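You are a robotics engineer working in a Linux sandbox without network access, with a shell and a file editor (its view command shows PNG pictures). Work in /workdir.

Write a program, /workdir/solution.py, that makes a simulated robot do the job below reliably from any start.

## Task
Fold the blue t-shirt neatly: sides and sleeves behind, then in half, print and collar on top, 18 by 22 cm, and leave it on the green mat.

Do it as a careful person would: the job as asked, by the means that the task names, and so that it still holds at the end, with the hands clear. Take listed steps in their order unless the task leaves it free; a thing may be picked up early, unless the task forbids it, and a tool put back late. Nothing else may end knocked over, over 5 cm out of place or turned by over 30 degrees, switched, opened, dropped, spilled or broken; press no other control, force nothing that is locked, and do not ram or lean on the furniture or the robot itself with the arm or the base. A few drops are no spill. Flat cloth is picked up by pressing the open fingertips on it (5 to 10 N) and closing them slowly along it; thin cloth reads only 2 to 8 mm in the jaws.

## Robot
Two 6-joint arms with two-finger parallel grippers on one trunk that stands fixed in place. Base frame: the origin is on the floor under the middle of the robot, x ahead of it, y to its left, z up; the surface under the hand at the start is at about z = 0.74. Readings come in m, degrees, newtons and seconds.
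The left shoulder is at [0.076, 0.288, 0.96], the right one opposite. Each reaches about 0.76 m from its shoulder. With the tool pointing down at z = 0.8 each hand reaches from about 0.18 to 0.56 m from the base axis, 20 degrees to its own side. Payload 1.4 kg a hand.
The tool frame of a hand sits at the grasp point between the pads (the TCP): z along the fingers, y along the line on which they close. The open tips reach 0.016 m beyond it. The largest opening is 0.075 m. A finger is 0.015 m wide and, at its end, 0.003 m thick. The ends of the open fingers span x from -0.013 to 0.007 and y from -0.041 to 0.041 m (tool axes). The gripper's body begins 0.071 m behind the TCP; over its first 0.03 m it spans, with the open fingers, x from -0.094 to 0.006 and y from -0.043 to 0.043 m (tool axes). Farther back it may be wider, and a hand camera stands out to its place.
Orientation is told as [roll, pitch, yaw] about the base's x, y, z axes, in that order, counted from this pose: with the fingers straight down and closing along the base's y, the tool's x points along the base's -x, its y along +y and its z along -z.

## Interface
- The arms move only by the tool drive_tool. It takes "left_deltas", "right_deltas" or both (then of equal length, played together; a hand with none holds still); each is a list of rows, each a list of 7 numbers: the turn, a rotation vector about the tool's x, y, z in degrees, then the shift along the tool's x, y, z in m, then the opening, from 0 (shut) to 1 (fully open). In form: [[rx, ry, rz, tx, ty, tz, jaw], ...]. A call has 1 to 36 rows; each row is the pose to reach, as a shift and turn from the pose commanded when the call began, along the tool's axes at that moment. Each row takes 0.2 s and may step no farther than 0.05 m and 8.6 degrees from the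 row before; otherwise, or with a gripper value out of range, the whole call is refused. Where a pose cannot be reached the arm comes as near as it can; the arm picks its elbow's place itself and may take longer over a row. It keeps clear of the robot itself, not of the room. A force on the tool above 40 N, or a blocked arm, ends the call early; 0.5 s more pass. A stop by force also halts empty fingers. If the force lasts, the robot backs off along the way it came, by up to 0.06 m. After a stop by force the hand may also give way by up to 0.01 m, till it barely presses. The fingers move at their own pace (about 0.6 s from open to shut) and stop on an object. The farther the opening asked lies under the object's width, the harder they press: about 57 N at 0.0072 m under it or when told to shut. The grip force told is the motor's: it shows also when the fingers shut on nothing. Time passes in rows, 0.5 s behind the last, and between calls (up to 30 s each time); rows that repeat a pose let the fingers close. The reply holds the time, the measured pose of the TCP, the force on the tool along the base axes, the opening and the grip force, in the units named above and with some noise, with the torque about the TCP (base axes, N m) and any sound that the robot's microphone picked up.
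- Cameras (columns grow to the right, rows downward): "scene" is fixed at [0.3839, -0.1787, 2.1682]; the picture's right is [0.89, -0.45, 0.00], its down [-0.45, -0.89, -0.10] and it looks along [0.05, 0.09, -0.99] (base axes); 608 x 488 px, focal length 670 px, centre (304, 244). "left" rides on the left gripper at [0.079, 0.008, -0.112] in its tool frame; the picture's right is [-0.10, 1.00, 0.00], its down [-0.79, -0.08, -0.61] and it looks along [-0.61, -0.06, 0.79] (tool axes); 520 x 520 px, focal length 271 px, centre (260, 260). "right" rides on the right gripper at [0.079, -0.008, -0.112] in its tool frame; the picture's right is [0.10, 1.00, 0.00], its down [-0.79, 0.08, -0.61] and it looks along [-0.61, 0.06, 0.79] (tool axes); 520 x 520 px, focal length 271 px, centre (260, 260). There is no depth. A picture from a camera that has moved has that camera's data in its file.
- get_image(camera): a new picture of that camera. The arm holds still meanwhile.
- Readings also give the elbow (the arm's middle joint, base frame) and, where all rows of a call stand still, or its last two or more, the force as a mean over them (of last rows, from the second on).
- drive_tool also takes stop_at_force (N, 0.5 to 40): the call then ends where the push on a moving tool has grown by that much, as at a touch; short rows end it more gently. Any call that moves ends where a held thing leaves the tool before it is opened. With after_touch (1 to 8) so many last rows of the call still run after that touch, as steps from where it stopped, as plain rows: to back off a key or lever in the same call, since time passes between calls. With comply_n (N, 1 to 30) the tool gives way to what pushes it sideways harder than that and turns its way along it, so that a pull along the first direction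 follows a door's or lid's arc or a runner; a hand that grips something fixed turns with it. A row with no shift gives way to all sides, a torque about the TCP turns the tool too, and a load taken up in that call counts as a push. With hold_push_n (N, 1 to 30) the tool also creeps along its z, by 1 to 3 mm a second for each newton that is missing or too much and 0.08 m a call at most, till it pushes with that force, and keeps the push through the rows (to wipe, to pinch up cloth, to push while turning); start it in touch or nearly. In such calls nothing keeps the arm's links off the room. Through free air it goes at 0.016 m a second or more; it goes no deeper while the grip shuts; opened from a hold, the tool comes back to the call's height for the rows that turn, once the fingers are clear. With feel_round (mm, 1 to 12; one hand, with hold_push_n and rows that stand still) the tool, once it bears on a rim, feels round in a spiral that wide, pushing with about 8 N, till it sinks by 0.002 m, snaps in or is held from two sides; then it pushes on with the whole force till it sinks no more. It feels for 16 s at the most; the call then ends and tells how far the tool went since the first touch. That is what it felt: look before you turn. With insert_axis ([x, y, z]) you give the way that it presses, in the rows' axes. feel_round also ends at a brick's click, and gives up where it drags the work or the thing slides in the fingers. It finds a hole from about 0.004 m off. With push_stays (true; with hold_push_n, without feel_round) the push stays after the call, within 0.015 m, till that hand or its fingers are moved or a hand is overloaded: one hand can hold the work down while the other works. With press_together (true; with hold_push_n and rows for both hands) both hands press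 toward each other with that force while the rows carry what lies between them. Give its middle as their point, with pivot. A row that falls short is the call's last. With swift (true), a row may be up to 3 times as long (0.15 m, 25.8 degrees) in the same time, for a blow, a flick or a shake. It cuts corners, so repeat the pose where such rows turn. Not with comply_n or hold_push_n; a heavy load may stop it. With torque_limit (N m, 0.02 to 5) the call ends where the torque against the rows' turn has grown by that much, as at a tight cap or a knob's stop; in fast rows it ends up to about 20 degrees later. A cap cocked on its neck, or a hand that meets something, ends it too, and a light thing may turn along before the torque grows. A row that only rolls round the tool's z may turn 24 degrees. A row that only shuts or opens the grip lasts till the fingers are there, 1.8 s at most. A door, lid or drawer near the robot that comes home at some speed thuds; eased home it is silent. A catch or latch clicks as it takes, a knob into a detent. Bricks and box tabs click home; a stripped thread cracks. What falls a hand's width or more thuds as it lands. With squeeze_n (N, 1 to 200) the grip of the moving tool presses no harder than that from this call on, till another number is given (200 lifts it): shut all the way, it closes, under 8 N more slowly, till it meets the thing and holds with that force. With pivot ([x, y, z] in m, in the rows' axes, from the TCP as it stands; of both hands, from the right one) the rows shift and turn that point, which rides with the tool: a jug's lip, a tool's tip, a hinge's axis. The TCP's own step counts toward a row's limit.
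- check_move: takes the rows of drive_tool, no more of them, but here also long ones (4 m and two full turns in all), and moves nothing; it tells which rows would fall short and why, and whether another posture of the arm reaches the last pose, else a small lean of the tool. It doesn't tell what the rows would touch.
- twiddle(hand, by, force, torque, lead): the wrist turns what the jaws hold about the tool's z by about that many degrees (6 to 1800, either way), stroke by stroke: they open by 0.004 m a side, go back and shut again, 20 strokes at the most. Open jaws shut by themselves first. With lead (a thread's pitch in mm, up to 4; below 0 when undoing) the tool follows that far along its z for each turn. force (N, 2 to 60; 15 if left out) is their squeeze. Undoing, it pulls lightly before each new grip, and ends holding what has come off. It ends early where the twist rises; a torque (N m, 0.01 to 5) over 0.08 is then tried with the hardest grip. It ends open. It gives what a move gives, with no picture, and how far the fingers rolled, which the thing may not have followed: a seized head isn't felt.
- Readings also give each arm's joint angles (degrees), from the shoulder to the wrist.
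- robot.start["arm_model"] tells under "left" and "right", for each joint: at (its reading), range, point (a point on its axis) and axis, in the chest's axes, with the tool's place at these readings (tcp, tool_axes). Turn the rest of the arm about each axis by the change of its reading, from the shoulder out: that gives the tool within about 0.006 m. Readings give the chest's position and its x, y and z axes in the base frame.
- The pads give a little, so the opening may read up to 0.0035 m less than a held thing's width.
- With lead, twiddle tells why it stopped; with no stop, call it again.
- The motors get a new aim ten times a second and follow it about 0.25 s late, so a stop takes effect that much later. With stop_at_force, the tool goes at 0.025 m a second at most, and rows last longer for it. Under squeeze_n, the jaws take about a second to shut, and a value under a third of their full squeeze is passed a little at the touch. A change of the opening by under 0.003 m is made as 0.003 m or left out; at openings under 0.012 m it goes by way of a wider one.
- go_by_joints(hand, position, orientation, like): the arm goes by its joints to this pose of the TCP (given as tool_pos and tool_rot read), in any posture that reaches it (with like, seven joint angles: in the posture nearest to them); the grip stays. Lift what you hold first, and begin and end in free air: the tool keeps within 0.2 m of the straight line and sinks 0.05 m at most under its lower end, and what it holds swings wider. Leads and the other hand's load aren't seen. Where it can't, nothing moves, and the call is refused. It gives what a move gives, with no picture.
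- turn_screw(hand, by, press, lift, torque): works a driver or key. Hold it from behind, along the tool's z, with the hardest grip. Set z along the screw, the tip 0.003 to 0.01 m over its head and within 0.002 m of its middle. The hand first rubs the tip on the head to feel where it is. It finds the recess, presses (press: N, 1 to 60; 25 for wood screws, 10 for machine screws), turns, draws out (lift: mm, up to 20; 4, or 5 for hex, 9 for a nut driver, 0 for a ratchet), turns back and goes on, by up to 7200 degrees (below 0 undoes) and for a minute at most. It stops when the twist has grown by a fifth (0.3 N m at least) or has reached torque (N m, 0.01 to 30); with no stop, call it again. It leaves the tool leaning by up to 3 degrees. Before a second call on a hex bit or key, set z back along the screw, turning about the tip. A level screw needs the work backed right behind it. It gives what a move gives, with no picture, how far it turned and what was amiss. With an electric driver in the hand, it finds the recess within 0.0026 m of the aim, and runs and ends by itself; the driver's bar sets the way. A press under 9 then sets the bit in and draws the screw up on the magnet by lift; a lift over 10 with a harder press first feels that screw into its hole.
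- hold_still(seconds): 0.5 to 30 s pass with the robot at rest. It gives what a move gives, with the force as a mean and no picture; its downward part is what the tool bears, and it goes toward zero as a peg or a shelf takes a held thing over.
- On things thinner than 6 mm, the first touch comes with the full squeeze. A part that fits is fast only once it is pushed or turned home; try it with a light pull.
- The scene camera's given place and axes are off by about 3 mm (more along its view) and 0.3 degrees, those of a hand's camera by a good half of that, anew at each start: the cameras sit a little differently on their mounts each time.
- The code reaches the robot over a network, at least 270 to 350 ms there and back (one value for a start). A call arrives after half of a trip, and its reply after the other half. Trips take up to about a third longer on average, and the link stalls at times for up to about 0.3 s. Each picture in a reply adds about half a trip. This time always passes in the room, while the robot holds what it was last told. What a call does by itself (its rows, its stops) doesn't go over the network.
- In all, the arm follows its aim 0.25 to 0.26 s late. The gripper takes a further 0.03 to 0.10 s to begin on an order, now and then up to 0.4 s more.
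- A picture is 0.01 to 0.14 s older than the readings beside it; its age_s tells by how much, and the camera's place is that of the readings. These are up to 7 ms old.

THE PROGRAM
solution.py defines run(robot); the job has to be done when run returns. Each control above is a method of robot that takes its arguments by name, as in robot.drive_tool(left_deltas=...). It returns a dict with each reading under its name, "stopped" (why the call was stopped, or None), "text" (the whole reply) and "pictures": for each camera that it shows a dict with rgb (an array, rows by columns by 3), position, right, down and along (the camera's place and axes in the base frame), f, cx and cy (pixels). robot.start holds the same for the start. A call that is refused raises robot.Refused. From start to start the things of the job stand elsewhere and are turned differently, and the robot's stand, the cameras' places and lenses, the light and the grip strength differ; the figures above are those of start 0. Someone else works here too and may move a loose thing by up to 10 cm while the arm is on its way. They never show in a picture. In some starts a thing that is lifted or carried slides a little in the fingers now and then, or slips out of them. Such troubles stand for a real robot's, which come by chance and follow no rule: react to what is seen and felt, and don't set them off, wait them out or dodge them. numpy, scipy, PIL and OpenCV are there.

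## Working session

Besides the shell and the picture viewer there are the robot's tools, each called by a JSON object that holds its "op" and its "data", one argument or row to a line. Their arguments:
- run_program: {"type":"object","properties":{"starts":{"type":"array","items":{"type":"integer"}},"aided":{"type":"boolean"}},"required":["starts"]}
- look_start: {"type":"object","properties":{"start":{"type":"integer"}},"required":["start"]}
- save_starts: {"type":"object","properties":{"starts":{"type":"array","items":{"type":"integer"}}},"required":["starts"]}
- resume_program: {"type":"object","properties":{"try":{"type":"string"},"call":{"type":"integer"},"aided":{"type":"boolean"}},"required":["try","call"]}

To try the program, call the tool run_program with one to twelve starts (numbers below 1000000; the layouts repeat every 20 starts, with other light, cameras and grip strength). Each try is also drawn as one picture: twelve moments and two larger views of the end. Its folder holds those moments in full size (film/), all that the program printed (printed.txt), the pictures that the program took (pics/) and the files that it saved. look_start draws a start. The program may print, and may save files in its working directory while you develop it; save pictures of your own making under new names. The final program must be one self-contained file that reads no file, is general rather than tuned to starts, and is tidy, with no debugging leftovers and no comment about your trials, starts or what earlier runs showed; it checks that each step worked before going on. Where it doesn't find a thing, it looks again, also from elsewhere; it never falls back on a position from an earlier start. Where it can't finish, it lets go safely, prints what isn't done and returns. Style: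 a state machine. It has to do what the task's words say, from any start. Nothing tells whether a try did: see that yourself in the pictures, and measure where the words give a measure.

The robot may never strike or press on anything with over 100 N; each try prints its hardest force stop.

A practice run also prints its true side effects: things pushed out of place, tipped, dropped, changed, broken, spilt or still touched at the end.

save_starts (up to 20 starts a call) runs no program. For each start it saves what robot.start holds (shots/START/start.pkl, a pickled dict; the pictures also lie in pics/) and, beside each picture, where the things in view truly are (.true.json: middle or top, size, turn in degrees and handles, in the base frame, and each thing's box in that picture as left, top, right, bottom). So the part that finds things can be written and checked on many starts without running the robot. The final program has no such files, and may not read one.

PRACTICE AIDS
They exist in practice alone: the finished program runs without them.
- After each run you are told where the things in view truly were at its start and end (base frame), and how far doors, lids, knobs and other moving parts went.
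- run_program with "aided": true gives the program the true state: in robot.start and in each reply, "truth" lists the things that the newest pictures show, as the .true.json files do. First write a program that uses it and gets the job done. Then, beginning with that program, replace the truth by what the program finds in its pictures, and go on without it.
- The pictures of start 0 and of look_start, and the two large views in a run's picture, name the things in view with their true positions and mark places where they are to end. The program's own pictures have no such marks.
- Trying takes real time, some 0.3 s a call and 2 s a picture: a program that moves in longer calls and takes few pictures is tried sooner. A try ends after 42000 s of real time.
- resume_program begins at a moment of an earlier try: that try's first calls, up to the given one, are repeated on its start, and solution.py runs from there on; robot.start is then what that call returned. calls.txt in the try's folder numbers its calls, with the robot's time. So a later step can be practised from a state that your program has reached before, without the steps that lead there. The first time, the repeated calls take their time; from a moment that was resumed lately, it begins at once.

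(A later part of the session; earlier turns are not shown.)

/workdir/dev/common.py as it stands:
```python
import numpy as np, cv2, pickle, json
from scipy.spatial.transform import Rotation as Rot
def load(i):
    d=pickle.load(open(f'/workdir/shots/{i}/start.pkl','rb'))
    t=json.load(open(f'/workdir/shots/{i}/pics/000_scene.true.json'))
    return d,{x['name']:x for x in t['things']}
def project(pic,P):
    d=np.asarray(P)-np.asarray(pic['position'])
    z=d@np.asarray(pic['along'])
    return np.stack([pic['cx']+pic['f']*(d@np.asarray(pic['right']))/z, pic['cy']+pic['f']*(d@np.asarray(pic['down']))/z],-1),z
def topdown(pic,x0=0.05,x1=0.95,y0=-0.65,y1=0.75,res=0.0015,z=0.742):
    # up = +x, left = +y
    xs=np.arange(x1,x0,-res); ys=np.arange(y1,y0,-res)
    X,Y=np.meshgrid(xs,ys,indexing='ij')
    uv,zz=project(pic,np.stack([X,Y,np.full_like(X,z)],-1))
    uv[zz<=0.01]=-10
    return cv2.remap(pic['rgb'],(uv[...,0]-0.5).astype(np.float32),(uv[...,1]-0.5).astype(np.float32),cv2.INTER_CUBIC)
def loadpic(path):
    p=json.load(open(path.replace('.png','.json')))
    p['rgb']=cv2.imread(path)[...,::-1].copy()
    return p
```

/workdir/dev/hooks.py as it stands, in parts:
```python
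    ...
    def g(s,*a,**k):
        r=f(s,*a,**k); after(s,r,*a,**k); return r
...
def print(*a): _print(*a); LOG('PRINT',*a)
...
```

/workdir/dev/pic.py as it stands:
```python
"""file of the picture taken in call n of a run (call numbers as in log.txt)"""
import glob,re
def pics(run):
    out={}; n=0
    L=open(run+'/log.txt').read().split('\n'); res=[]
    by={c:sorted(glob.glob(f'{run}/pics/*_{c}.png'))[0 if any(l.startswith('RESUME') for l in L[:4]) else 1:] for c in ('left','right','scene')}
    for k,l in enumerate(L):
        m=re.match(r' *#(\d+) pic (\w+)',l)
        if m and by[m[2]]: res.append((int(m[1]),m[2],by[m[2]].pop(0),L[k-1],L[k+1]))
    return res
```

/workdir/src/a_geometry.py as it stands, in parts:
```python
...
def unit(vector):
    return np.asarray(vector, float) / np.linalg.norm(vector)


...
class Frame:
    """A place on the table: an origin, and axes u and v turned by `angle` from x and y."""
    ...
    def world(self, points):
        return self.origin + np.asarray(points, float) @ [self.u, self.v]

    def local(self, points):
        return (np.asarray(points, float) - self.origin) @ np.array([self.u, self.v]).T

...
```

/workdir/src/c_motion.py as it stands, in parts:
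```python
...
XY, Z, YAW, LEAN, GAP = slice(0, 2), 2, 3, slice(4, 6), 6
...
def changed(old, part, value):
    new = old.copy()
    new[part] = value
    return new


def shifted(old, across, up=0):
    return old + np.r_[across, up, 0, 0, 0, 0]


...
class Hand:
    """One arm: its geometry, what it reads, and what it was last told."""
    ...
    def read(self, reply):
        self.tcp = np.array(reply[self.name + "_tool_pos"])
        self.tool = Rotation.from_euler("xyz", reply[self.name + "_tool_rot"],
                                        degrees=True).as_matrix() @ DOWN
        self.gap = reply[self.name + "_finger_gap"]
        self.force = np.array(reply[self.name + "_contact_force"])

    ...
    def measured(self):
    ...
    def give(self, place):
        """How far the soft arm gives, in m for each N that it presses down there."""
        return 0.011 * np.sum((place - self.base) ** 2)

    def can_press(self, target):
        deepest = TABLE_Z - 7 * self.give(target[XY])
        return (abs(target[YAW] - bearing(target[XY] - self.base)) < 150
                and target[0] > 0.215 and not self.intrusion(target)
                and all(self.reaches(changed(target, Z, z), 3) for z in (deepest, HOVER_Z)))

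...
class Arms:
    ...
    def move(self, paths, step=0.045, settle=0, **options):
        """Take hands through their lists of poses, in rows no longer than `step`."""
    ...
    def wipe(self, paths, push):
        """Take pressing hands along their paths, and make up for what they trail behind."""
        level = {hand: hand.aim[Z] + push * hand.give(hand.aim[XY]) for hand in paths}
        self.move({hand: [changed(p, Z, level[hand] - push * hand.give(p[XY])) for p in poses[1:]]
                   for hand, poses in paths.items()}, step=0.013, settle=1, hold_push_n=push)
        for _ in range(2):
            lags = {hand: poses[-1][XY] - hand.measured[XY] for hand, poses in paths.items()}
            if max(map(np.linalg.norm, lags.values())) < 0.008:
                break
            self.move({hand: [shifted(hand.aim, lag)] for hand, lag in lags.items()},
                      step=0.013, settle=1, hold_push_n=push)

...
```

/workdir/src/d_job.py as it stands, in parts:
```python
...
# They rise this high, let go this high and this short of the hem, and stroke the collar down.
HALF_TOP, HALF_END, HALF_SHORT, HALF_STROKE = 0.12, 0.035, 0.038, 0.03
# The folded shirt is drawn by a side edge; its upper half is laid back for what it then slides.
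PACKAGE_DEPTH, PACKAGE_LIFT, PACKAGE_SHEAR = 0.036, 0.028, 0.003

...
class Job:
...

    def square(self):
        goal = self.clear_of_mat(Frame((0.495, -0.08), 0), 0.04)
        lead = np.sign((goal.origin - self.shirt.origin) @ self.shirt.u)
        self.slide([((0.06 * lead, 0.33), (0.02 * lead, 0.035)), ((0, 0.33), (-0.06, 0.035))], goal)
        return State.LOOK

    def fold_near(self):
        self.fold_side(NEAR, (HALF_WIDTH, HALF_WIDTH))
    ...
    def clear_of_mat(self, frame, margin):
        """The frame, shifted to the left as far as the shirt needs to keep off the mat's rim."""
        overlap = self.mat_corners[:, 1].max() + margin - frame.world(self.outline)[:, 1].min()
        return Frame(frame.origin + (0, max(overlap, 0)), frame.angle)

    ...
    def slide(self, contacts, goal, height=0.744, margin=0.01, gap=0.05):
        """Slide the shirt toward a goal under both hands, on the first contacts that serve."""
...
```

View /tmp/s.png

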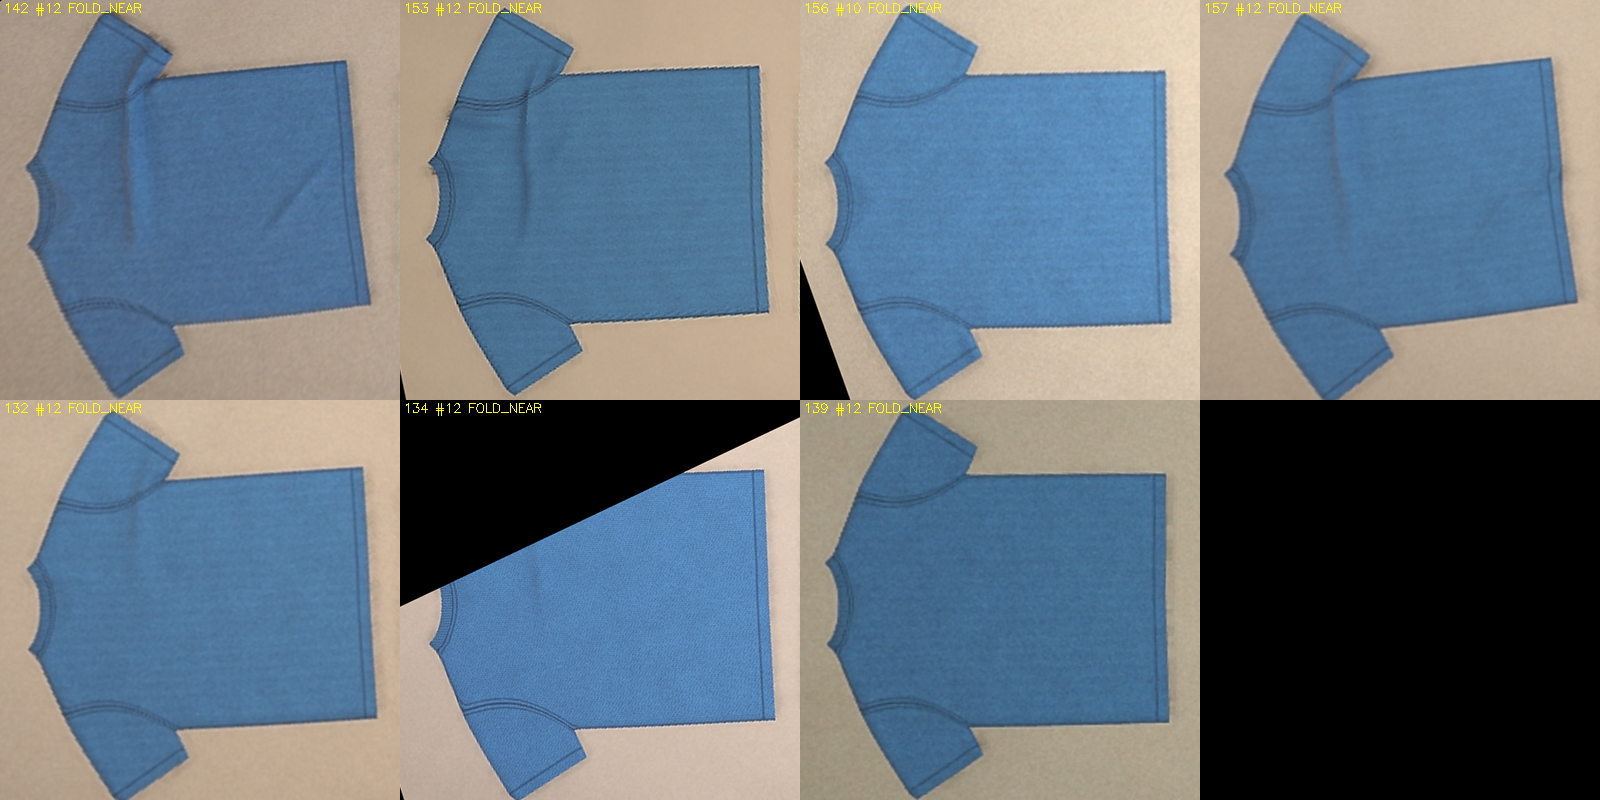

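```bash
cd /workdir && python - <<'E'
import glob,re,numpy as np
exec(''.join(open(f'src/{f}.py').read() for f in ('a_geometry','b_vision','c_motion')))
import sys; sys.path.insert(0,'dev')
from common import load
st=load(0)[0]; H={n[0]:Hand(n,st) for n in ('left','right')}
for want in ('SQUARE','DRAW_IN','TURN'):
  print(want)
  for r in sorted(glob.glob('runs/01[67]*')):
    L=open(r+'/log.txt').read().split('\n')
    for h,c in zip(H.values(),[eval(l.split()[2]) for l in L if l.startswith('cal')]): h.wrist_error=np.radians(c)
    i=next((i for i,l in enumerate(L) if l.startswith('LOOK') and l.endswith(want)),None)
    if i is None: continue
    j=next(k for k in range(i+1,len(L)) if L[k].startswith('LOOK'))
    S=[np.array(eval(x))[:2] for x in [l for l in L[i:j] if l.startswith('SLIDE')][-1].split()[1:]]
    p=max(k for k in range(i,j) if 'pressed' in L[k]); P=[np.array(eval(L[k].split()[2]))[:2] for k in (p-1,p)]
    out=[]
    for l in L[p+1:j-3]:
        for m in re.finditer(r'([lr]):(\[[^]]*\])(\[[^]]*\]) F(\[[^]]*\]) g([\d.]+)',l):
            h=H[m[1]]; h.read({h.name+'_tool_pos':eval(m[2]),h.name+'_tool_rot':eval(m[3]),h.name+'_finger_gap':float(m[5]),h.name+'_contact_force':eval(m[4])})
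        a,b=H['l'].measured[:2],H['r'].measured[:2]
        out.append(f"L{((S[1]-a)*1000).round().astype(int)} R{((S[3]-b)*1000).round().astype(int)} d{1000*(np.linalg.norm(a-b)-np.linalg.norm(P[0]-P[1])):.0f}")
    n=L[j].split()
    print(r[-3:],'L',((S[1]-S[0])*100).round().astype(int),'R',((S[3]-S[2])*100).round().astype(int),out[0],'|',out[-1].split()[-1],'->',n[1],n[2],'in',n[8])
E
python dev/stages.py /tmp/s.png FOLD_FAR 1 330 5 runs/017_start14[01248] runs/017_start15*
```

```text
SQUARE
132 L [  3 -12] R [  6 -13] L[-8 -5] R[-23 -35] d-26 | d4 -> [0.523,-0.069] 2.943 in 0.7616
134 L [ 6 -4] R [ 6 -4] L[-1 -4] R[-10 -15] d-13 | d-4 -> [0.511,-0.008] 2.364 in 0.9894
139 L [5 5] R [5 5] L[-3  9] R[-8  3] d-6 | d-2 -> [0.504,-0.087] 1.106 in 0.9467
142 L [ 5 -6] R [ 9 -7] L[-3 -6] R[-13 -22] d-17 | d-5 -> [0.515,-0.022] 2.627 in 0.6151
145 L [  7 -10] R [  1 -11] L[ 0 -3] R[-15 -29] d-19 | d3 -> [0.503,-0.011] 7.147 in 0.636
153 L [  7 -12] R [  5 -12] L[-4 -7] R[-27 -37] d-23 | d7 -> [0.51,-0.018] 2.398 in 0.5921
156 L [4 1] R [2 1] L[0 5] R[-5  1] d-3 | d-3 -> [0.498,-0.089] 0.8619 in 1
157 L [  7 -13] R [ 11 -14] L[-4 -5] R[-24 -31] d-18 | d5 -> [0.529,-0.024] 4.858 in 0.6667
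DRAW_IN
123 L [-23  -6] R [-13  -7] L[-50   3] R[-28 -20] d-22 | d-0 -> [0.3,-0.086] -2.007 in 0.9389
126 L [-19  -7] R [-14  -7] L[-41  -9] R[-31 -36] d-28 | d-1 -> [0.32,-0.017] 2.481 in 0.9924
127 L [-16  -2] R [-19  -3] L[-45  -1] R[-30 -15] d-14 | d-4 -> [0.31,-0.084] -0.4205 in 1
129 L [-19  -2] R [-15  -2] L[-47   4] R[-26 -15] d-17 | d0 -> [0.301,-0.084] -0.9197 in 1
130 L [-17  -7] R [-20  -7] L[-51 -16] R[-26 -21] d-3 | d-0 -> [0.319,-0.029] 0.2373 in 0.9879
132 L [-21   0] R [-21   0] L[-59   1] R[-30 -23] d-24 | d-2 -> [0.31,-0.073] -1.623 in 0.9
134 L [-20  -1] R [-20  -1] L[-53  -7] R[-33 -30] d-24 | d-2 -> [0.322,-0.016] 0.9408 in 0.973
135 L [-20 -14] R [-10 -16] L[-34 -10] R[-20 -30] d-19 | d-2 -> [0.302,-0.025] -0.1326 in 0.988
138 L [-18  -7] R [-8 -8] L[-43  -9] R[-21 -24] d-17 | d-4 -> [0.305,-0.033] -0.1326 in 0.9383
139 L [-20   0] R [-19   0] L[-54   3] R[-27 -11] d-12 | d-2 -> [0.305,-0.084] -1.913 in 0.9595
140 L [-23  -7] R [-14  -8] L[-57   1] R[-33 -37] d-35 | d2 -> [0.318,-0.082] -0.4228 in 1
141 L [-20  -7] R [-19  -8] L[-51  -3] R[-33 -37] d-33 | d1 -> [0.32,-0.083] 0.8727 in 1
142 L [-20   0] R [-21   0] L[-46  -4] R[-22  -5] d-2 | d-2 -> [0.306,-0.013] -0.9478 in 0.8361
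144 L [-19   0] R [-14   0] L[-50   5] R[-25 -10] d-14 | d-3 -> [0.307,-0.083] -1.246 in 1
148 L [-25 -12] R [-15 -14] L[-43 -10] R[-24 -32] d-15 | d6 -> [0.301,-0.032] -0.2509 in 0.9637
151 L [-20  -3] R [-24  -3] L[-55   3] R[-28 -13] d-17 | d-3 -> [0.306,-0.086] -2.111 in 0.9944
153 L [-20   0] R [-20   0] L[-44  -4] R[-36 -20] d-16 | d-6 -> [0.337,-0.011] 4.838 in 0.9029
156 L [-20   1] R [-19   1] L[-52   2] R[-22 -10] d-10 | d-3 -> [0.303,-0.081] -1.274 in 0.9927
157 L [-20   0] R [-22   0] L[-55  -3] R[-24 -13] d-8 | d-2 -> [0.305,-0.032] -2.454 in 0.958
TURN
123 L [ -5 -27] R [26 -6] L[-2  2] R[-12 -16] d9 | d8 -> [0.689,0.001] 92.02 in 1
126 L [ -3 -30] R [25 -8] L[-4  2] R[-16 -26] d10 | d6 -> [0.696,0.068] 94.26 in 0.9506
127 L [ -4 -27] R [25 -6] L[-3 -1] R[-8 -8] d3 | d4 -> [0.678,0.002] 89.26 in 1
129 L [ -4 -27] R [26 -6] L[-2  2] R[-5 -7] d2 | d3 -> [0.677,0.007] 90.83 in 1
130 L [ -5 -29] R [25 -8] L[-6  0] R[-18 -25] d10 | d4 -> [0.704,0.07] 92.27 in 1
132 L [ -5 -29] R [25 -8] L[-10   5] R[-17 -22] d8 | d7 -> [0.718,0.036] 95.37 in 0.8943
134 L [ -4 -29] R [24 -8] L[-4  1] R[-23 -29] d16 | d5 -> [0.716,0.074] 93.71 in 0.9921
135 L [ -3 -28] R [26 -7] L[-1  1] R[-15 -20] d11 | d6 -> [0.671,0.031] 85.75 in 0.8472
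138 L [ -4 -30] R [26 -9] L[-9  4] R[-14 -28] d3 | d4 -> [0.699,0.051] 94.76 in 0.8219
139 L [ -5 -27] R [25 -7] L[-5  0] R[-7 -6] d2 | d3 -> [0.691,0.003] 90.5 in 1
140 L [ -6 -27] R [25 -6] L[-1 -3] R[-6 -7] d5 | d4 -> [0.693,0.002] 87.1 in 1
141 L [ -5 -27] R [25 -6] L[-4  1] R[-7 -6] d3 | d3 -> [0.693,0.002] 87.98 in 1
142 L [ -4 -29] R [26 -8] L[-5  1] R[-13 -23] d6 | d5 -> [0.698,0.092] 97.92 in 0.8531
144 L [ -5 -27] R [25 -7] L[-3  1] R[-7 -7] d1 | d1 -> [0.693,0.017] 92.4 in 1
148 L [ -3 -29] R [26 -8] L[-4 -2] R[-16 -38] d12 | d13 -> [0.702,0.079] 98.88 in 0.7204
151 L [ -5 -27] R [25 -6] L[-2  1] R[-11 -10] d9 | d8 -> [0.676,0.004] 91.12 in 0.9678
153 L [ -3 -31] R [ 24 -10] L[-7  3] R[-18 -31] d10 | d6 -> [0.703,0.068] 95.57 in 0.8837
156 L [ -5 -28] R [26 -7] L[-4 -2] R[-3 -8] d-3 | d0 -> [0.68,0.008] 93.6 in 0.9956
157 L [ -5 -30] R [25 -9] L[-7  1] R[-16 -24] d6 | d6 -> [0.698,0.07] 96.7 in 0.7353
```

View /tmp/s.png

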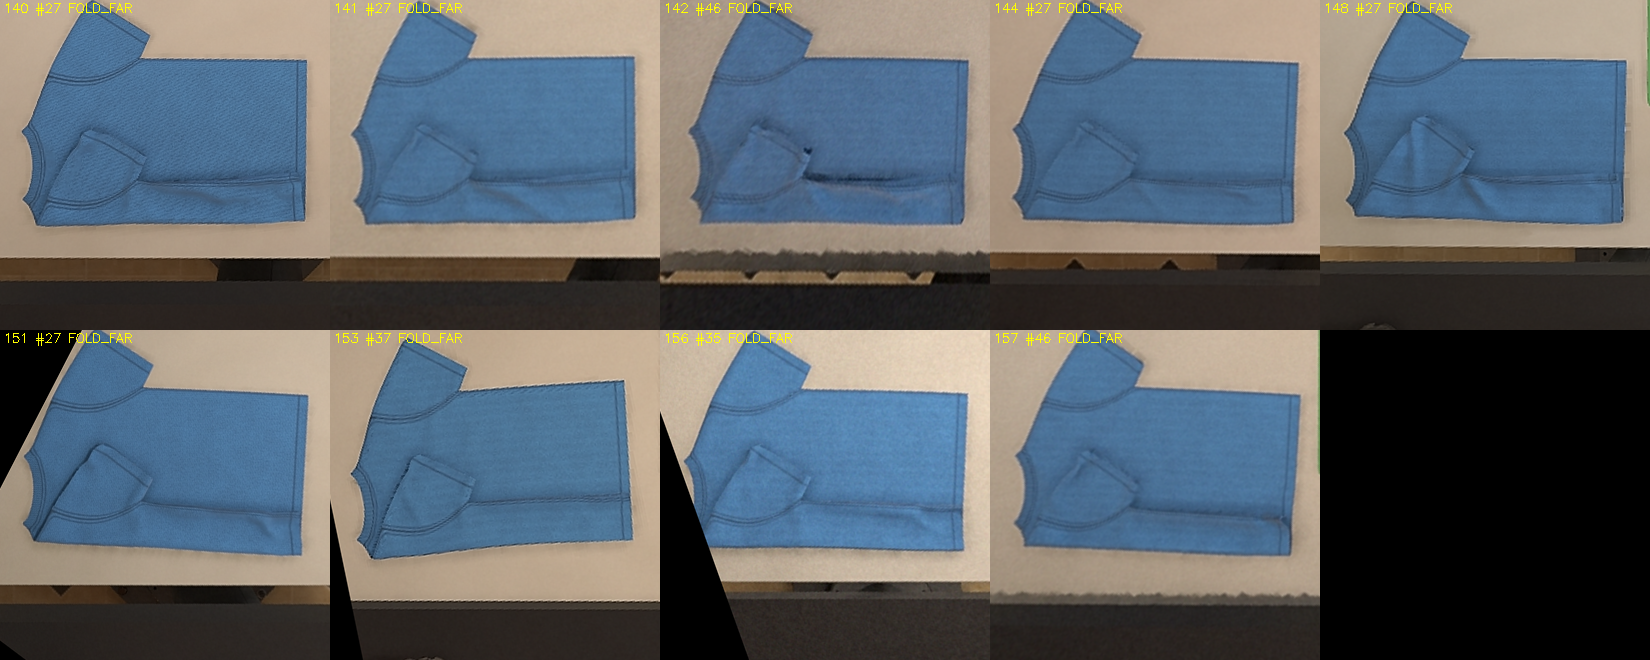

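```bash
cd /workdir && python dev/stages.py /tmp/s.png TO_MAT 2 300 3 runs/017_start14[01248] runs/017_start15*; for s in 153 156 151 141; do awk '/-> TO_MAT/{f=1} f' runs/017_start$s/log.txt | cut -c1-200 | grep -v pic; done
```

```text
LOOK [0.604,0.068] 101.6 near [0.084,0.078] far [0.095,0.101] in 0.9767 out 0.0002865 size [0.189,0.212] mat [0.495,-0.198] -> TO_MAT
  fill 0.9659
   #81 t=198.5 rows=20 r:[0.5813,-0.0289,0.8006][15.9,-29.8,6.0] F[-1.4,-0.7,2.7] g0.0482 
  seen right [0.006,-0.]
   #84 t=201.9 rows=7 r:[0.5796,-0.0237,0.7623][14.8,-28.0,7.0] F[-13.4,-7.4,9.5] g0.0482 
   #85 t=203.8 rows=5 r:[0.5797,-0.0235,0.7622][14.7,-27.6,7.1] F[-11.8,-6.2,9.9] g0.0482 
  pressed right [0.588,-0.017,0.751,11.682,25.364,19.216,0.048]
  seen right [0.007,-0.]
   #87 t=206.6 rows=7 r:[0.5931,-0.0023,0.7614][17.2,-33.4,5.7] F[0.9,-2.1,5.8] g0.0054 
   #88 t=208.3 rows=4 r:[0.5956,-0.002,0.7718][15.1,-28.5,6.8] F[-10.2,-5.4,-0.5] g0.0053 
  TOOK right want 0.036 depth 0.029 gap 0.0053 at [-0.067,0.015] edge [-0.095,0.03] pose [0.602,0.005,0.741,11.634,26.561,19.762,0.]
   #89 t=213.7 rows=23 r:[0.476,-0.2706,0.7667][22.2,-25.6,-5.5] F[5.4,0.9,-2.2] g0.0053 
   #90 t=215.2 rows=3 r:[0.4728,-0.2755,0.7641][23.0,-26.1,-5.5] F[4.3,2.3,0.4] g0.0053 
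  RELEASE [0.481,-0.269,0.754,0.962,27.521,21.713,0.005] [0.474,-0.279,0.76]
   #91 t=216.4 rows=1 r:[0.4713,-0.2771,0.7632][23.3,-26.0,-5.8] F[3.2,1.0,-0.1] g0.0301 
   #92 t=218.1 rows=4 r:[0.4601,-0.2806,0.802][22.1,-23.9,-6.0] F[0.3,0.7,-3.0] g0.0304 
   #93 t=221.7 rows=14 r:[0.1987,-0.5252,0.9638][-0.1,0.5,-45.8] F[-1.8,5.2,-2.5] g0.0403 
LOOK [0.504,-0.183] 100.1 near [0.084,0.078] far [0.095,0.101] in 0.814 out 0.0004803 size [0.204,0.214] mat [0.495,-0.198] -> CHECK
  fill 0.9411
PRINT The folded shirt lies on the mat and measures 20.4 by 21.4 cm.
LOOK [0.573,0.01] 93.01 near [0.082,0.083] far [0.092,0.093] in 0.9861 out 0.000972 size [0.181,0.214] mat [0.553,-0.366] -> TO_MAT
  fill 0.9566
   #79 t=189.1 rows=19 r:[0.5673,-0.0765,0.7957][13.6,-21.5,22.9] F[0.6,0.2,1.4] g0.0476 
  seen right [0.014,-0.]
   #82 t=192.5 rows=7 r:[0.5727,-0.0602,0.7602][13.8,-22.4,23.6] F[-3.4,-2.3,5.3] g0.0476 
   #83 t=194.3 rows=5 r:[0.5726,-0.0601,0.7604][13.8,-22.0,23.6] F[-9.0,-5.4,7.0] g0.0476 
  pressed right [0.58,-0.054,0.75,25.359,16.501,22.162,0.048]
  seen right [-0.,-0.]
   #85 t=197.1 rows=7 r:[0.5793,-0.0382,0.759][15.3,-26.1,22.7] F[3.4,0.5,7.8] g0.0049 
   #86 t=198.6 rows=3 r:[0.5769,-0.0356,0.7667][14.3,-25.1,23.1] F[-6.0,-3.4,-0.5] g0.0049 
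  TOOK right want 0.036 depth 0.03567 gap 0.0049 at [-0.057,-0.012] edge [-0.091,-0.004] pose [0.588,-0.032,0.741,25.013,15.576,21.591,0.]
   #87 t=205.2 rows=29 r:[0.5484,-0.4306,0.7756][16.4,-21.0,19.8] F[-7.7,4.8,1.3] g0.0049 
   #88 t=206.7 rows=3 r:[0.554,-0.4351,0.7706][15.8,-22.1,19.8] F[-3.9,2.4,2.4] g0.0049 
  RELEASE [0.562,-0.429,0.758,22.268,16.814,21.382,0.005] [0.573,-0.436,0.76]
   #89 t=207.9 rows=1 r:[0.5552,-0.4361,0.7704][15.6,-22.4,20.0] F[-5.1,3.8,1.5] g0.0297 
   #90 t=209.6 rows=4 r:[0.5538,-0.4375,0.8013][14.9,-23.1,19.9] F[0.1,1.5,-2.3] g0.0297 
   #91 t=213.7 rows=16 r:[0.1885,-0.5253,0.9673][0.7,2.1,-44.0] F[-2.2,4.5,-2.4] g0.0388 
LOOK [0.56,-0.379] 98.13 near [0.082,0.083] far [0.092,0.093] in 0.7642 out 0.001192 size [0.198,0.22] mat [0.553,-0.365] -> CHECK
  fill 0.9095
PRINT The folded shirt lies on the mat and measures 19.8 by 22.0 cm.
LOOK [0.572,0.003] 87.88 near [0.087,0.081] far [0.092,0.089] in 1 out 0.00113 size [0.179,0.219] mat [0.548,-0.307] -> TO_MAT
  fill 0.9768
   #71 t=162.4 rows=19 r:[0.5588,-0.0761,0.8024][13.7,-20.2,-1.3] F[5.6,1.4,0.9] g0.048 
  seen right [0.008,-0.]
   #74 t=165.6 rows=7 r:[0.5642,-0.0677,0.763][12.4,-18.6,-0.3] F[-4.6,-1.8,7.5] g0.048 
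   #75 t=167.4 rows=5 r:[0.5642,-0.0677,0.7628][12.4,-18.4,-0.3] F[-10.7,-4.6,8.1] g0.048 
  pressed right [0.574,-0.068,0.749,-1.926,17.559,13.057,0.048]
  seen right [0.,-0.]
   #77 t=170.0 rows=7 r:[0.5753,-0.0492,0.7625][14.9,-22.5,-1.2] F[5.4,-0.1,8.2] g0.0072 
   #78 t=171.4 rows=3 r:[0.5723,-0.0502,0.7734][12.7,-19.3,-0.5] F[-15.6,-7.9,1.3] g0.0068 
  TOOK right want 0.036 depth 0.0345 gap 0.0068 at [-0.06,-0.017] edge [-0.09,-0.008] pose [0.587,-0.05,0.741,-2.121,18.506,13.324,0.]
   #79 t=177.0 rows=24 r:[0.5481,-0.3708,0.7732][12.2,-19.8,1.3] F[-6.3,2.5,2.2] g0.0068 
   #80 t=178.4 rows=3 r:[0.5508,-0.3733,0.7689][13.1,-19.1,1.2] F[-6.3,3.9,2.8] g0.0068 
  RELEASE [0.561,-0.373,0.755,-0.311,18.264,14.514,0.007] [0.571,-0.384,0.76]
   #81 t=179.6 rows=1 r:[0.5519,-0.3763,0.7688][12.5,-19.3,1.5] F[-6.7,3.2,2.6] g0.0298 
   #82 t=181.2 rows=4 r:[0.5501,-0.3782,0.8006][12.7,-18.4,1.3] F[-2.3,1.1,-2.9] g0.0298 
   #83 t=184.6 rows=13 r:[0.1908,-0.5253,0.9646][-0.7,-0.5,-41.5] F[-2.0,3.5,-3.2] g0.0388 
LOOK [0.554,-0.305] 93.37 near [0.087,0.081] far [0.092,0.089] in 0.8441 out 0.00115 size [0.187,0.222] mat [0.548,-0.307] -> CHECK
  fill 0.9337
PRINT The folded shirt lies on the mat and measures 18.7 by 22.2 cm.
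LOOK [0.58,-0.001] 85.76 near [0.092,0.089] far [0.084,0.09] in 0.9692 out 0.001349 size [0.185,0.213] mat [0.55,-0.303] -> TO_MAT
  fill 0.9618
   #71 t=157.2 rows=19 r:[0.5731,-0.0915,0.8019][17.9,-18.0,-12.4] F[-0.4,-0.4,2.6] g0.0477 
  seen right [0.006,-0.]
   #74 t=160.4 rows=7 r:[0.5766,-0.0886,0.765][16.6,-16.5,-11.9] F[-8.5,-3.8,7.5] g0.0477 
   #75 t=162.2 rows=5 r:[0.5767,-0.0885,0.765][16.5,-16.4,-11.9] F[-10.8,-3.9,7.9] g0.0477 
  pressed right [0.581,-0.08,0.75,-4.313,18.192,12.28,0.048]
  seen right [0.002,-0.]
   #77 t=165.0 rows=7 r:[0.5893,-0.0708,0.7648][19.8,-19.8,-13.0] F[2.0,-1.5,8.3] g0.0077 
   #78 t=166.4 rows=3 r:[0.5897,-0.0695,0.7779][17.3,-17.0,-12.1] F[-5.1,-3.0,1.3] g0.004 
  TOOK right want 0.036 depth 0.0306 gap 0.004 at [-0.064,-0.019] edge [-0.093,-0.008] pose [0.594,-0.061,0.741,-4.236,18.985,12.632,0.]
   #79 t=172.0 rows=24 r:[0.5634,-0.3748,0.7762][16.6,-19.2,-8.0] F[-6.3,3.8,1.2] g0.004 
   #80 t=173.4 rows=3 r:[0.564,-0.3801,0.7728][17.5,-19.1,-8.1] F[-7.9,4.8,3.0] g0.0042 
  RELEASE [0.568,-0.37,0.758,-0.052,19.724,14.807,0.004] [0.569,-0.387,0.76]
   #81 t=174.6 rows=1 r:[0.5624,-0.3916,0.7716][16.0,-19.3,-8.0] F[-5.8,2.4,0.8] g0.0301 
   #82 t=176.3 rows=4 r:[0.5572,-0.3904,0.7969][16.1,-17.3,-8.0] F[-0.6,1.5,-3.1] g0.0301 
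   #83 t=179.7 rows=13 r:[0.194,-0.5265,0.9615][0.1,-1.4,-50.7] F[-2.1,5.5,-3.3] g0.04 
LOOK [0.56,-0.294] 90 near [0.092,0.089] far [0.084,0.09] in 0.9597 out 0.002046 size [0.184,0.216] mat [0.55,-0.303] -> CHECK
  fill 0.9632
PRINT The folded shirt lies on the mat and measures 18.4 by 21.6 cm.
```

View /tmp/s.png

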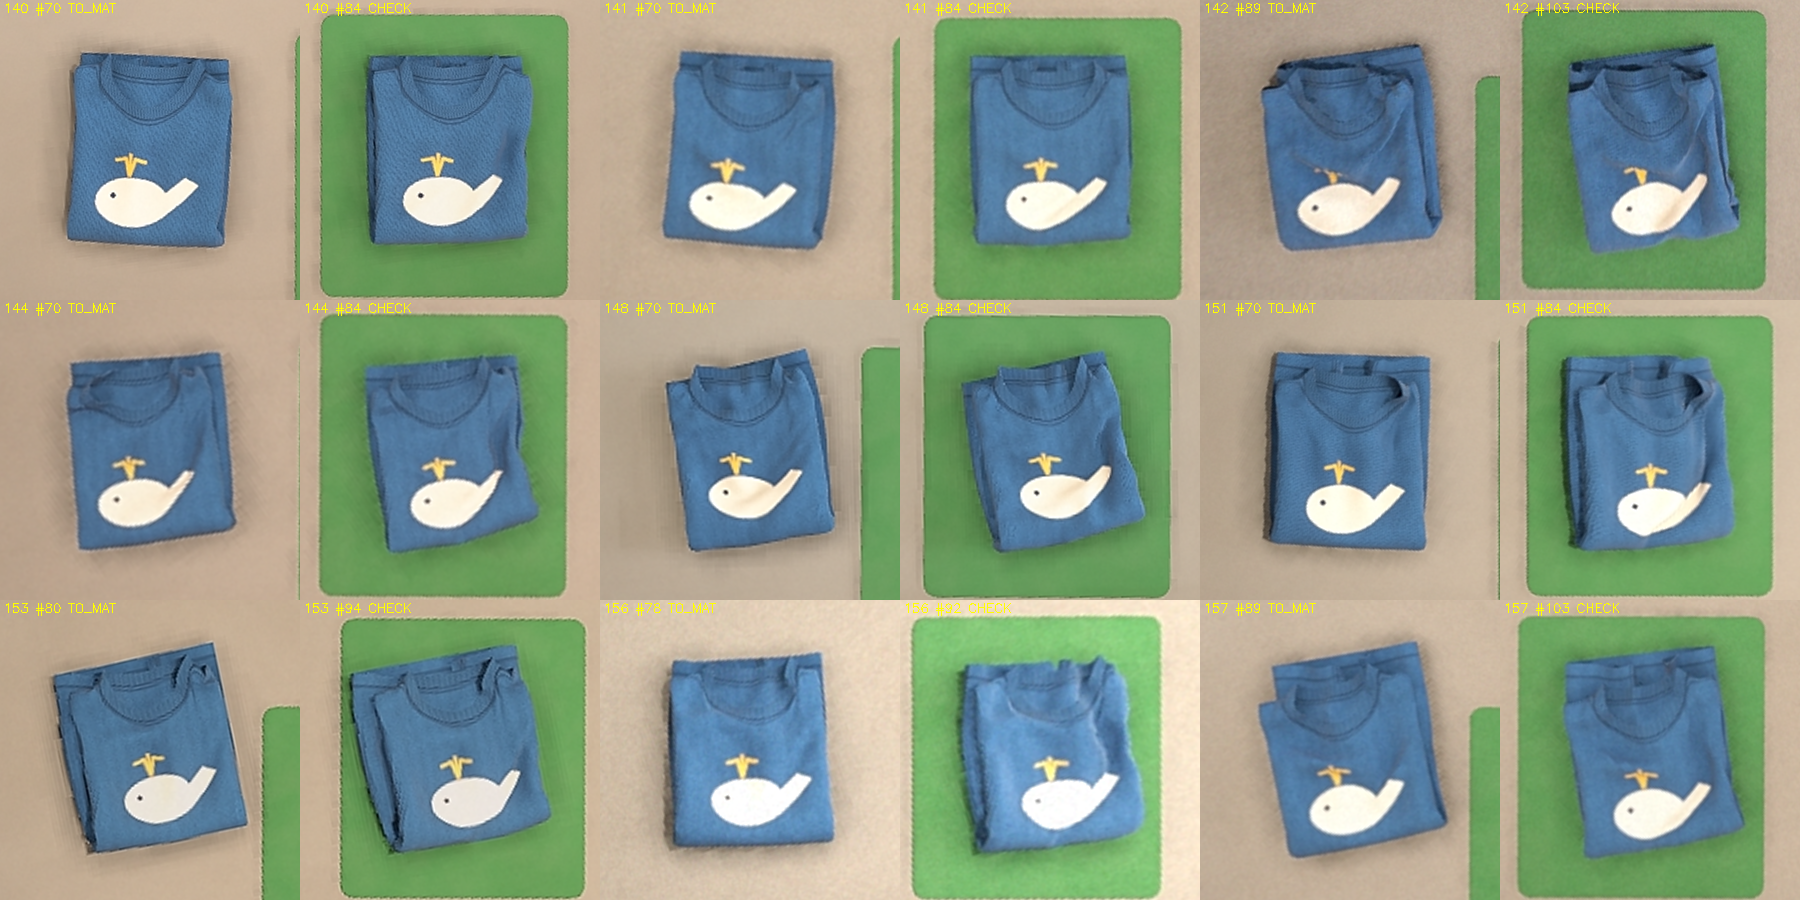

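```bash
cd /workdir && python - <<'E'
def sub(path, old, new):
    s=open(path).read(); assert s.count(old)==1,(path,old,s.count(old)); open(path,'w').write(s.replace(old,new))
G='/workdir/src/a_geometry.py'; V='/workdir/src/b_vision.py'; M='/workdir/src/c_motion.py'; J='/workdir/src/d_job.py'
sub(J,'''    def square(self):
        goal = self.clear_of_mat(Frame((0.495, -0.08), 0), 0.04)
        lead = np.sign((goal.origin - self.shirt.origin) @ self.shirt.u)
        self.slide([((0.06 * lead, 0.33), (0.02 * lead, 0.035)), ((0, 0.33), (-0.06, 0.035))], goal)
''','''    def square(self):
        """Flat cloth buckles where it is pushed, so each hand goes on the side that leads."""
        goal = self.clear_of_mat(Frame((0.495, -0.08), 0), 0.04)
        top, hem = np.sign(self.shirt.local(goal.world([(0, 0.33), (0, 0.035)]))[:, 0])
        self.slide([((0.08 * top, 0.33), (0.03 * hem, 0.035)), ((0.05 * top, 0.33), (0, 0.035)),
                    ((0.05 * top, 0.33), (-0.06, 0.035))], goal)
''')
sub(J,"PACKAGE_SHEAR = 0.036, 0.028, 0.003","PACKAGE_SHEAR = 0.036, 0.028, 0.008")
sub(J,"0.12, 0.035, 0.038, 0.03","0.12, 0.035, 0.035, 0.03")
sub(M,'''        level = {hand: hand.aim[Z] + push * hand.give(hand.aim[XY]) for hand in paths}
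        self.move({hand: [changed(p, Z, level[hand] - push * hand.give(p[XY])) for p in poses[1:]]
                   for hand, poses in paths.items()}, step=0.013, settle=1, hold_push_n=push)
''','''        aims = {}
        for hand, poses in paths.items():
            level = hand.aim[Z] + push * hand.give(hand.aim[XY])
            ways = np.gradient(np.array(poses)[:, XY], axis=0)
            aims[hand] = [shifted(changed(p, Z, level), -hand.trail(p[XY], way),
                                  -push * hand.give(p[XY])) for p, way in zip(poses, ways)]
        self.move(aims, step=0.013, settle=1, hold_push_n=push)
''')
sub(M,'''    def can_press(self, target):''','''    def trail(self, place, way):
        """How far pressed fingertips that slide that way stay outward of their aim."""
        outward = unit(place - self.base)
        return 0.024 * (1 - outward @ way / (np.linalg.norm(way) + 0.001)) * outward

    def can_press(self, target):''')
E
dev/build.sh dev/devlog.py dev/hooks.py; V=1 python dev/fake3.py 2 5 12 13 14 16 17 19 2>&1 | grep -v "   T" | cut -c1-200
```

```text
2 [] T 194 cpu 5 SQUARE FOLD_NEAR DRAW_IN FOLD_FAR TURN FOLD_HALF TO_MAT CHECK [] [True, True]
   S [ 52  37 -53   0   0] [ 58  31 -45   8  -8] [43  8 37 14 11] [52  2 45 17 17]
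   S [45 34 90  0  0] [25 34 92  0  0] [45  3 90  0 12] [26  3 92  0  0]
   S [ 31  36 -43   0   0] [30  7 45  0  0] [ 28  11 -43   0   0] [55  3 45 21 21]
5 [] T 191 cpu 5 SQUARE FOLD_NEAR DRAW_IN FOLD_FAR TURN FOLD_HALF TO_MAT CHECK [] [True, True]
   S [ 51  43 100   0   0] [58 31 90  0  6] [45 12 55 10 15] [46  2 45  4  4]
   S [45 34 90  0  0] [25 34 92  0  0] [ 45   3 -45   0   0] [ 26   3 -43   0   0]
   S [ 31  36 -43   0   0] [30  7 45  0  0] [ 28  11 -43   0   0] [55  3 45 17 17]
12 [] T 190 cpu 5 SQUARE FOLD_NEAR DRAW_IN FOLD_FAR TURN FOLD_HALF TO_MAT CHECK [] [True, True]
   S [54 38 84  0  0] [58 26 90  0  0] [46  9 39 19 15] [52 -3 45 13 13]
   S [45 29 90  0  0] [25 29 92  0  0] [ 45  -2 -45   0   0] [ 26  -2 -43   0   0]
   S [ 31  31 -43   0   0] [30  2 45  0  0] [ 28   6 -43   0   0] [55 -2 45 21 21]
13 [] T 191 cpu 5 SQUARE FOLD_NEAR DRAW_IN FOLD_FAR TURN FOLD_HALF TO_MAT CHECK [] [True, True]
   S [51 43  3  6  0] [58 31  0 12  0] [48 13 48 20 22] [52  1 45 17 17]
   S [45 34 90  0  0] [25 34 92  0  0] [ 45   3 -45   0   0] [ 26   3 -43   0   0]
   S [ 31  36 -43   0   0] [30  7 45  0  0] [ 28  11 -43   0   0] [55  3 45 21 21]
14 [] T 189 cpu 5 SQUARE FOLD_NEAR DRAW_IN FOLD_FAR TURN FOLD_HALF TO_MAT CHECK [] [True, True]
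   S [52 35 89  0  0] [58 31 90  0  0] [46  6 44 13 13] [52  1 45 13 13]
   S [45 34 90  0  0] [25 34 92  0  0] [ 45   3 -45   0   0] [ 26   3 -43   0   0]
   S [ 31  36 -43   0   0] [30  7 45  0  0] [ 28  11 -43   0   0] [55  3 45 17 17]
16 [] T 190 cpu 5 SQUARE FOLD_NEAR DRAW_IN FOLD_FAR TURN FOLD_HALF TO_MAT CHECK [] [True, True]
   S [53 25 50  0  0] [57 25 45  8  8] [ 51  -5 -85   0   0] [ 52  -4 -90   0   6]
   S [45 28 90  0  0] [25 28 92  0  0] [45 -3 90  0  0] [26 -3 92  0  0]
   S [ 32  30 -43   0   0] [30  2 45  0  0] [ 28   5 -43   0   0] [55 -2 45 17 17]
17 [] T 193 cpu 5 SQUARE FOLD_NEAR DRAW_IN FOLD_FAR TURN FOLD_HALF TO_MAT CHECK [] [True, True]
   S [50 44 83  0  0] [58 31 90  0  0] [41 15 38 24 18] [52  1 45 17 17]
   S [45 34 90  0  0] [25 34 92  0  0] [45  3 45  9  8] [26  3 47  0  0]
   S [ 31  36 -43   0   0] [30  7 45  0  0] [ 28  11 -43   0   0] [55  3 45 21 21]
19 [] T 197 cpu 5 SQUARE FOLD_NEAR DRAW_IN FOLD_FAR TURN FOLD_HALF TO_MAT CHECK [] [True, True]
   S [ 53  20 -91   0   0] [ 58  25 -90   0 -18] [ 47  -9 134   0   0] [ 52  -4 135   4  -4]
   S [45 28 90  0  0] [25 28 92  0  0] [45 -3 90  0  0] [26 -3 92  0  0]
   S [ 32  30 -43   0   0] [30  2 45  0  0] [ 28   5 -43   0   0] [55 -2 45 17 17]
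```

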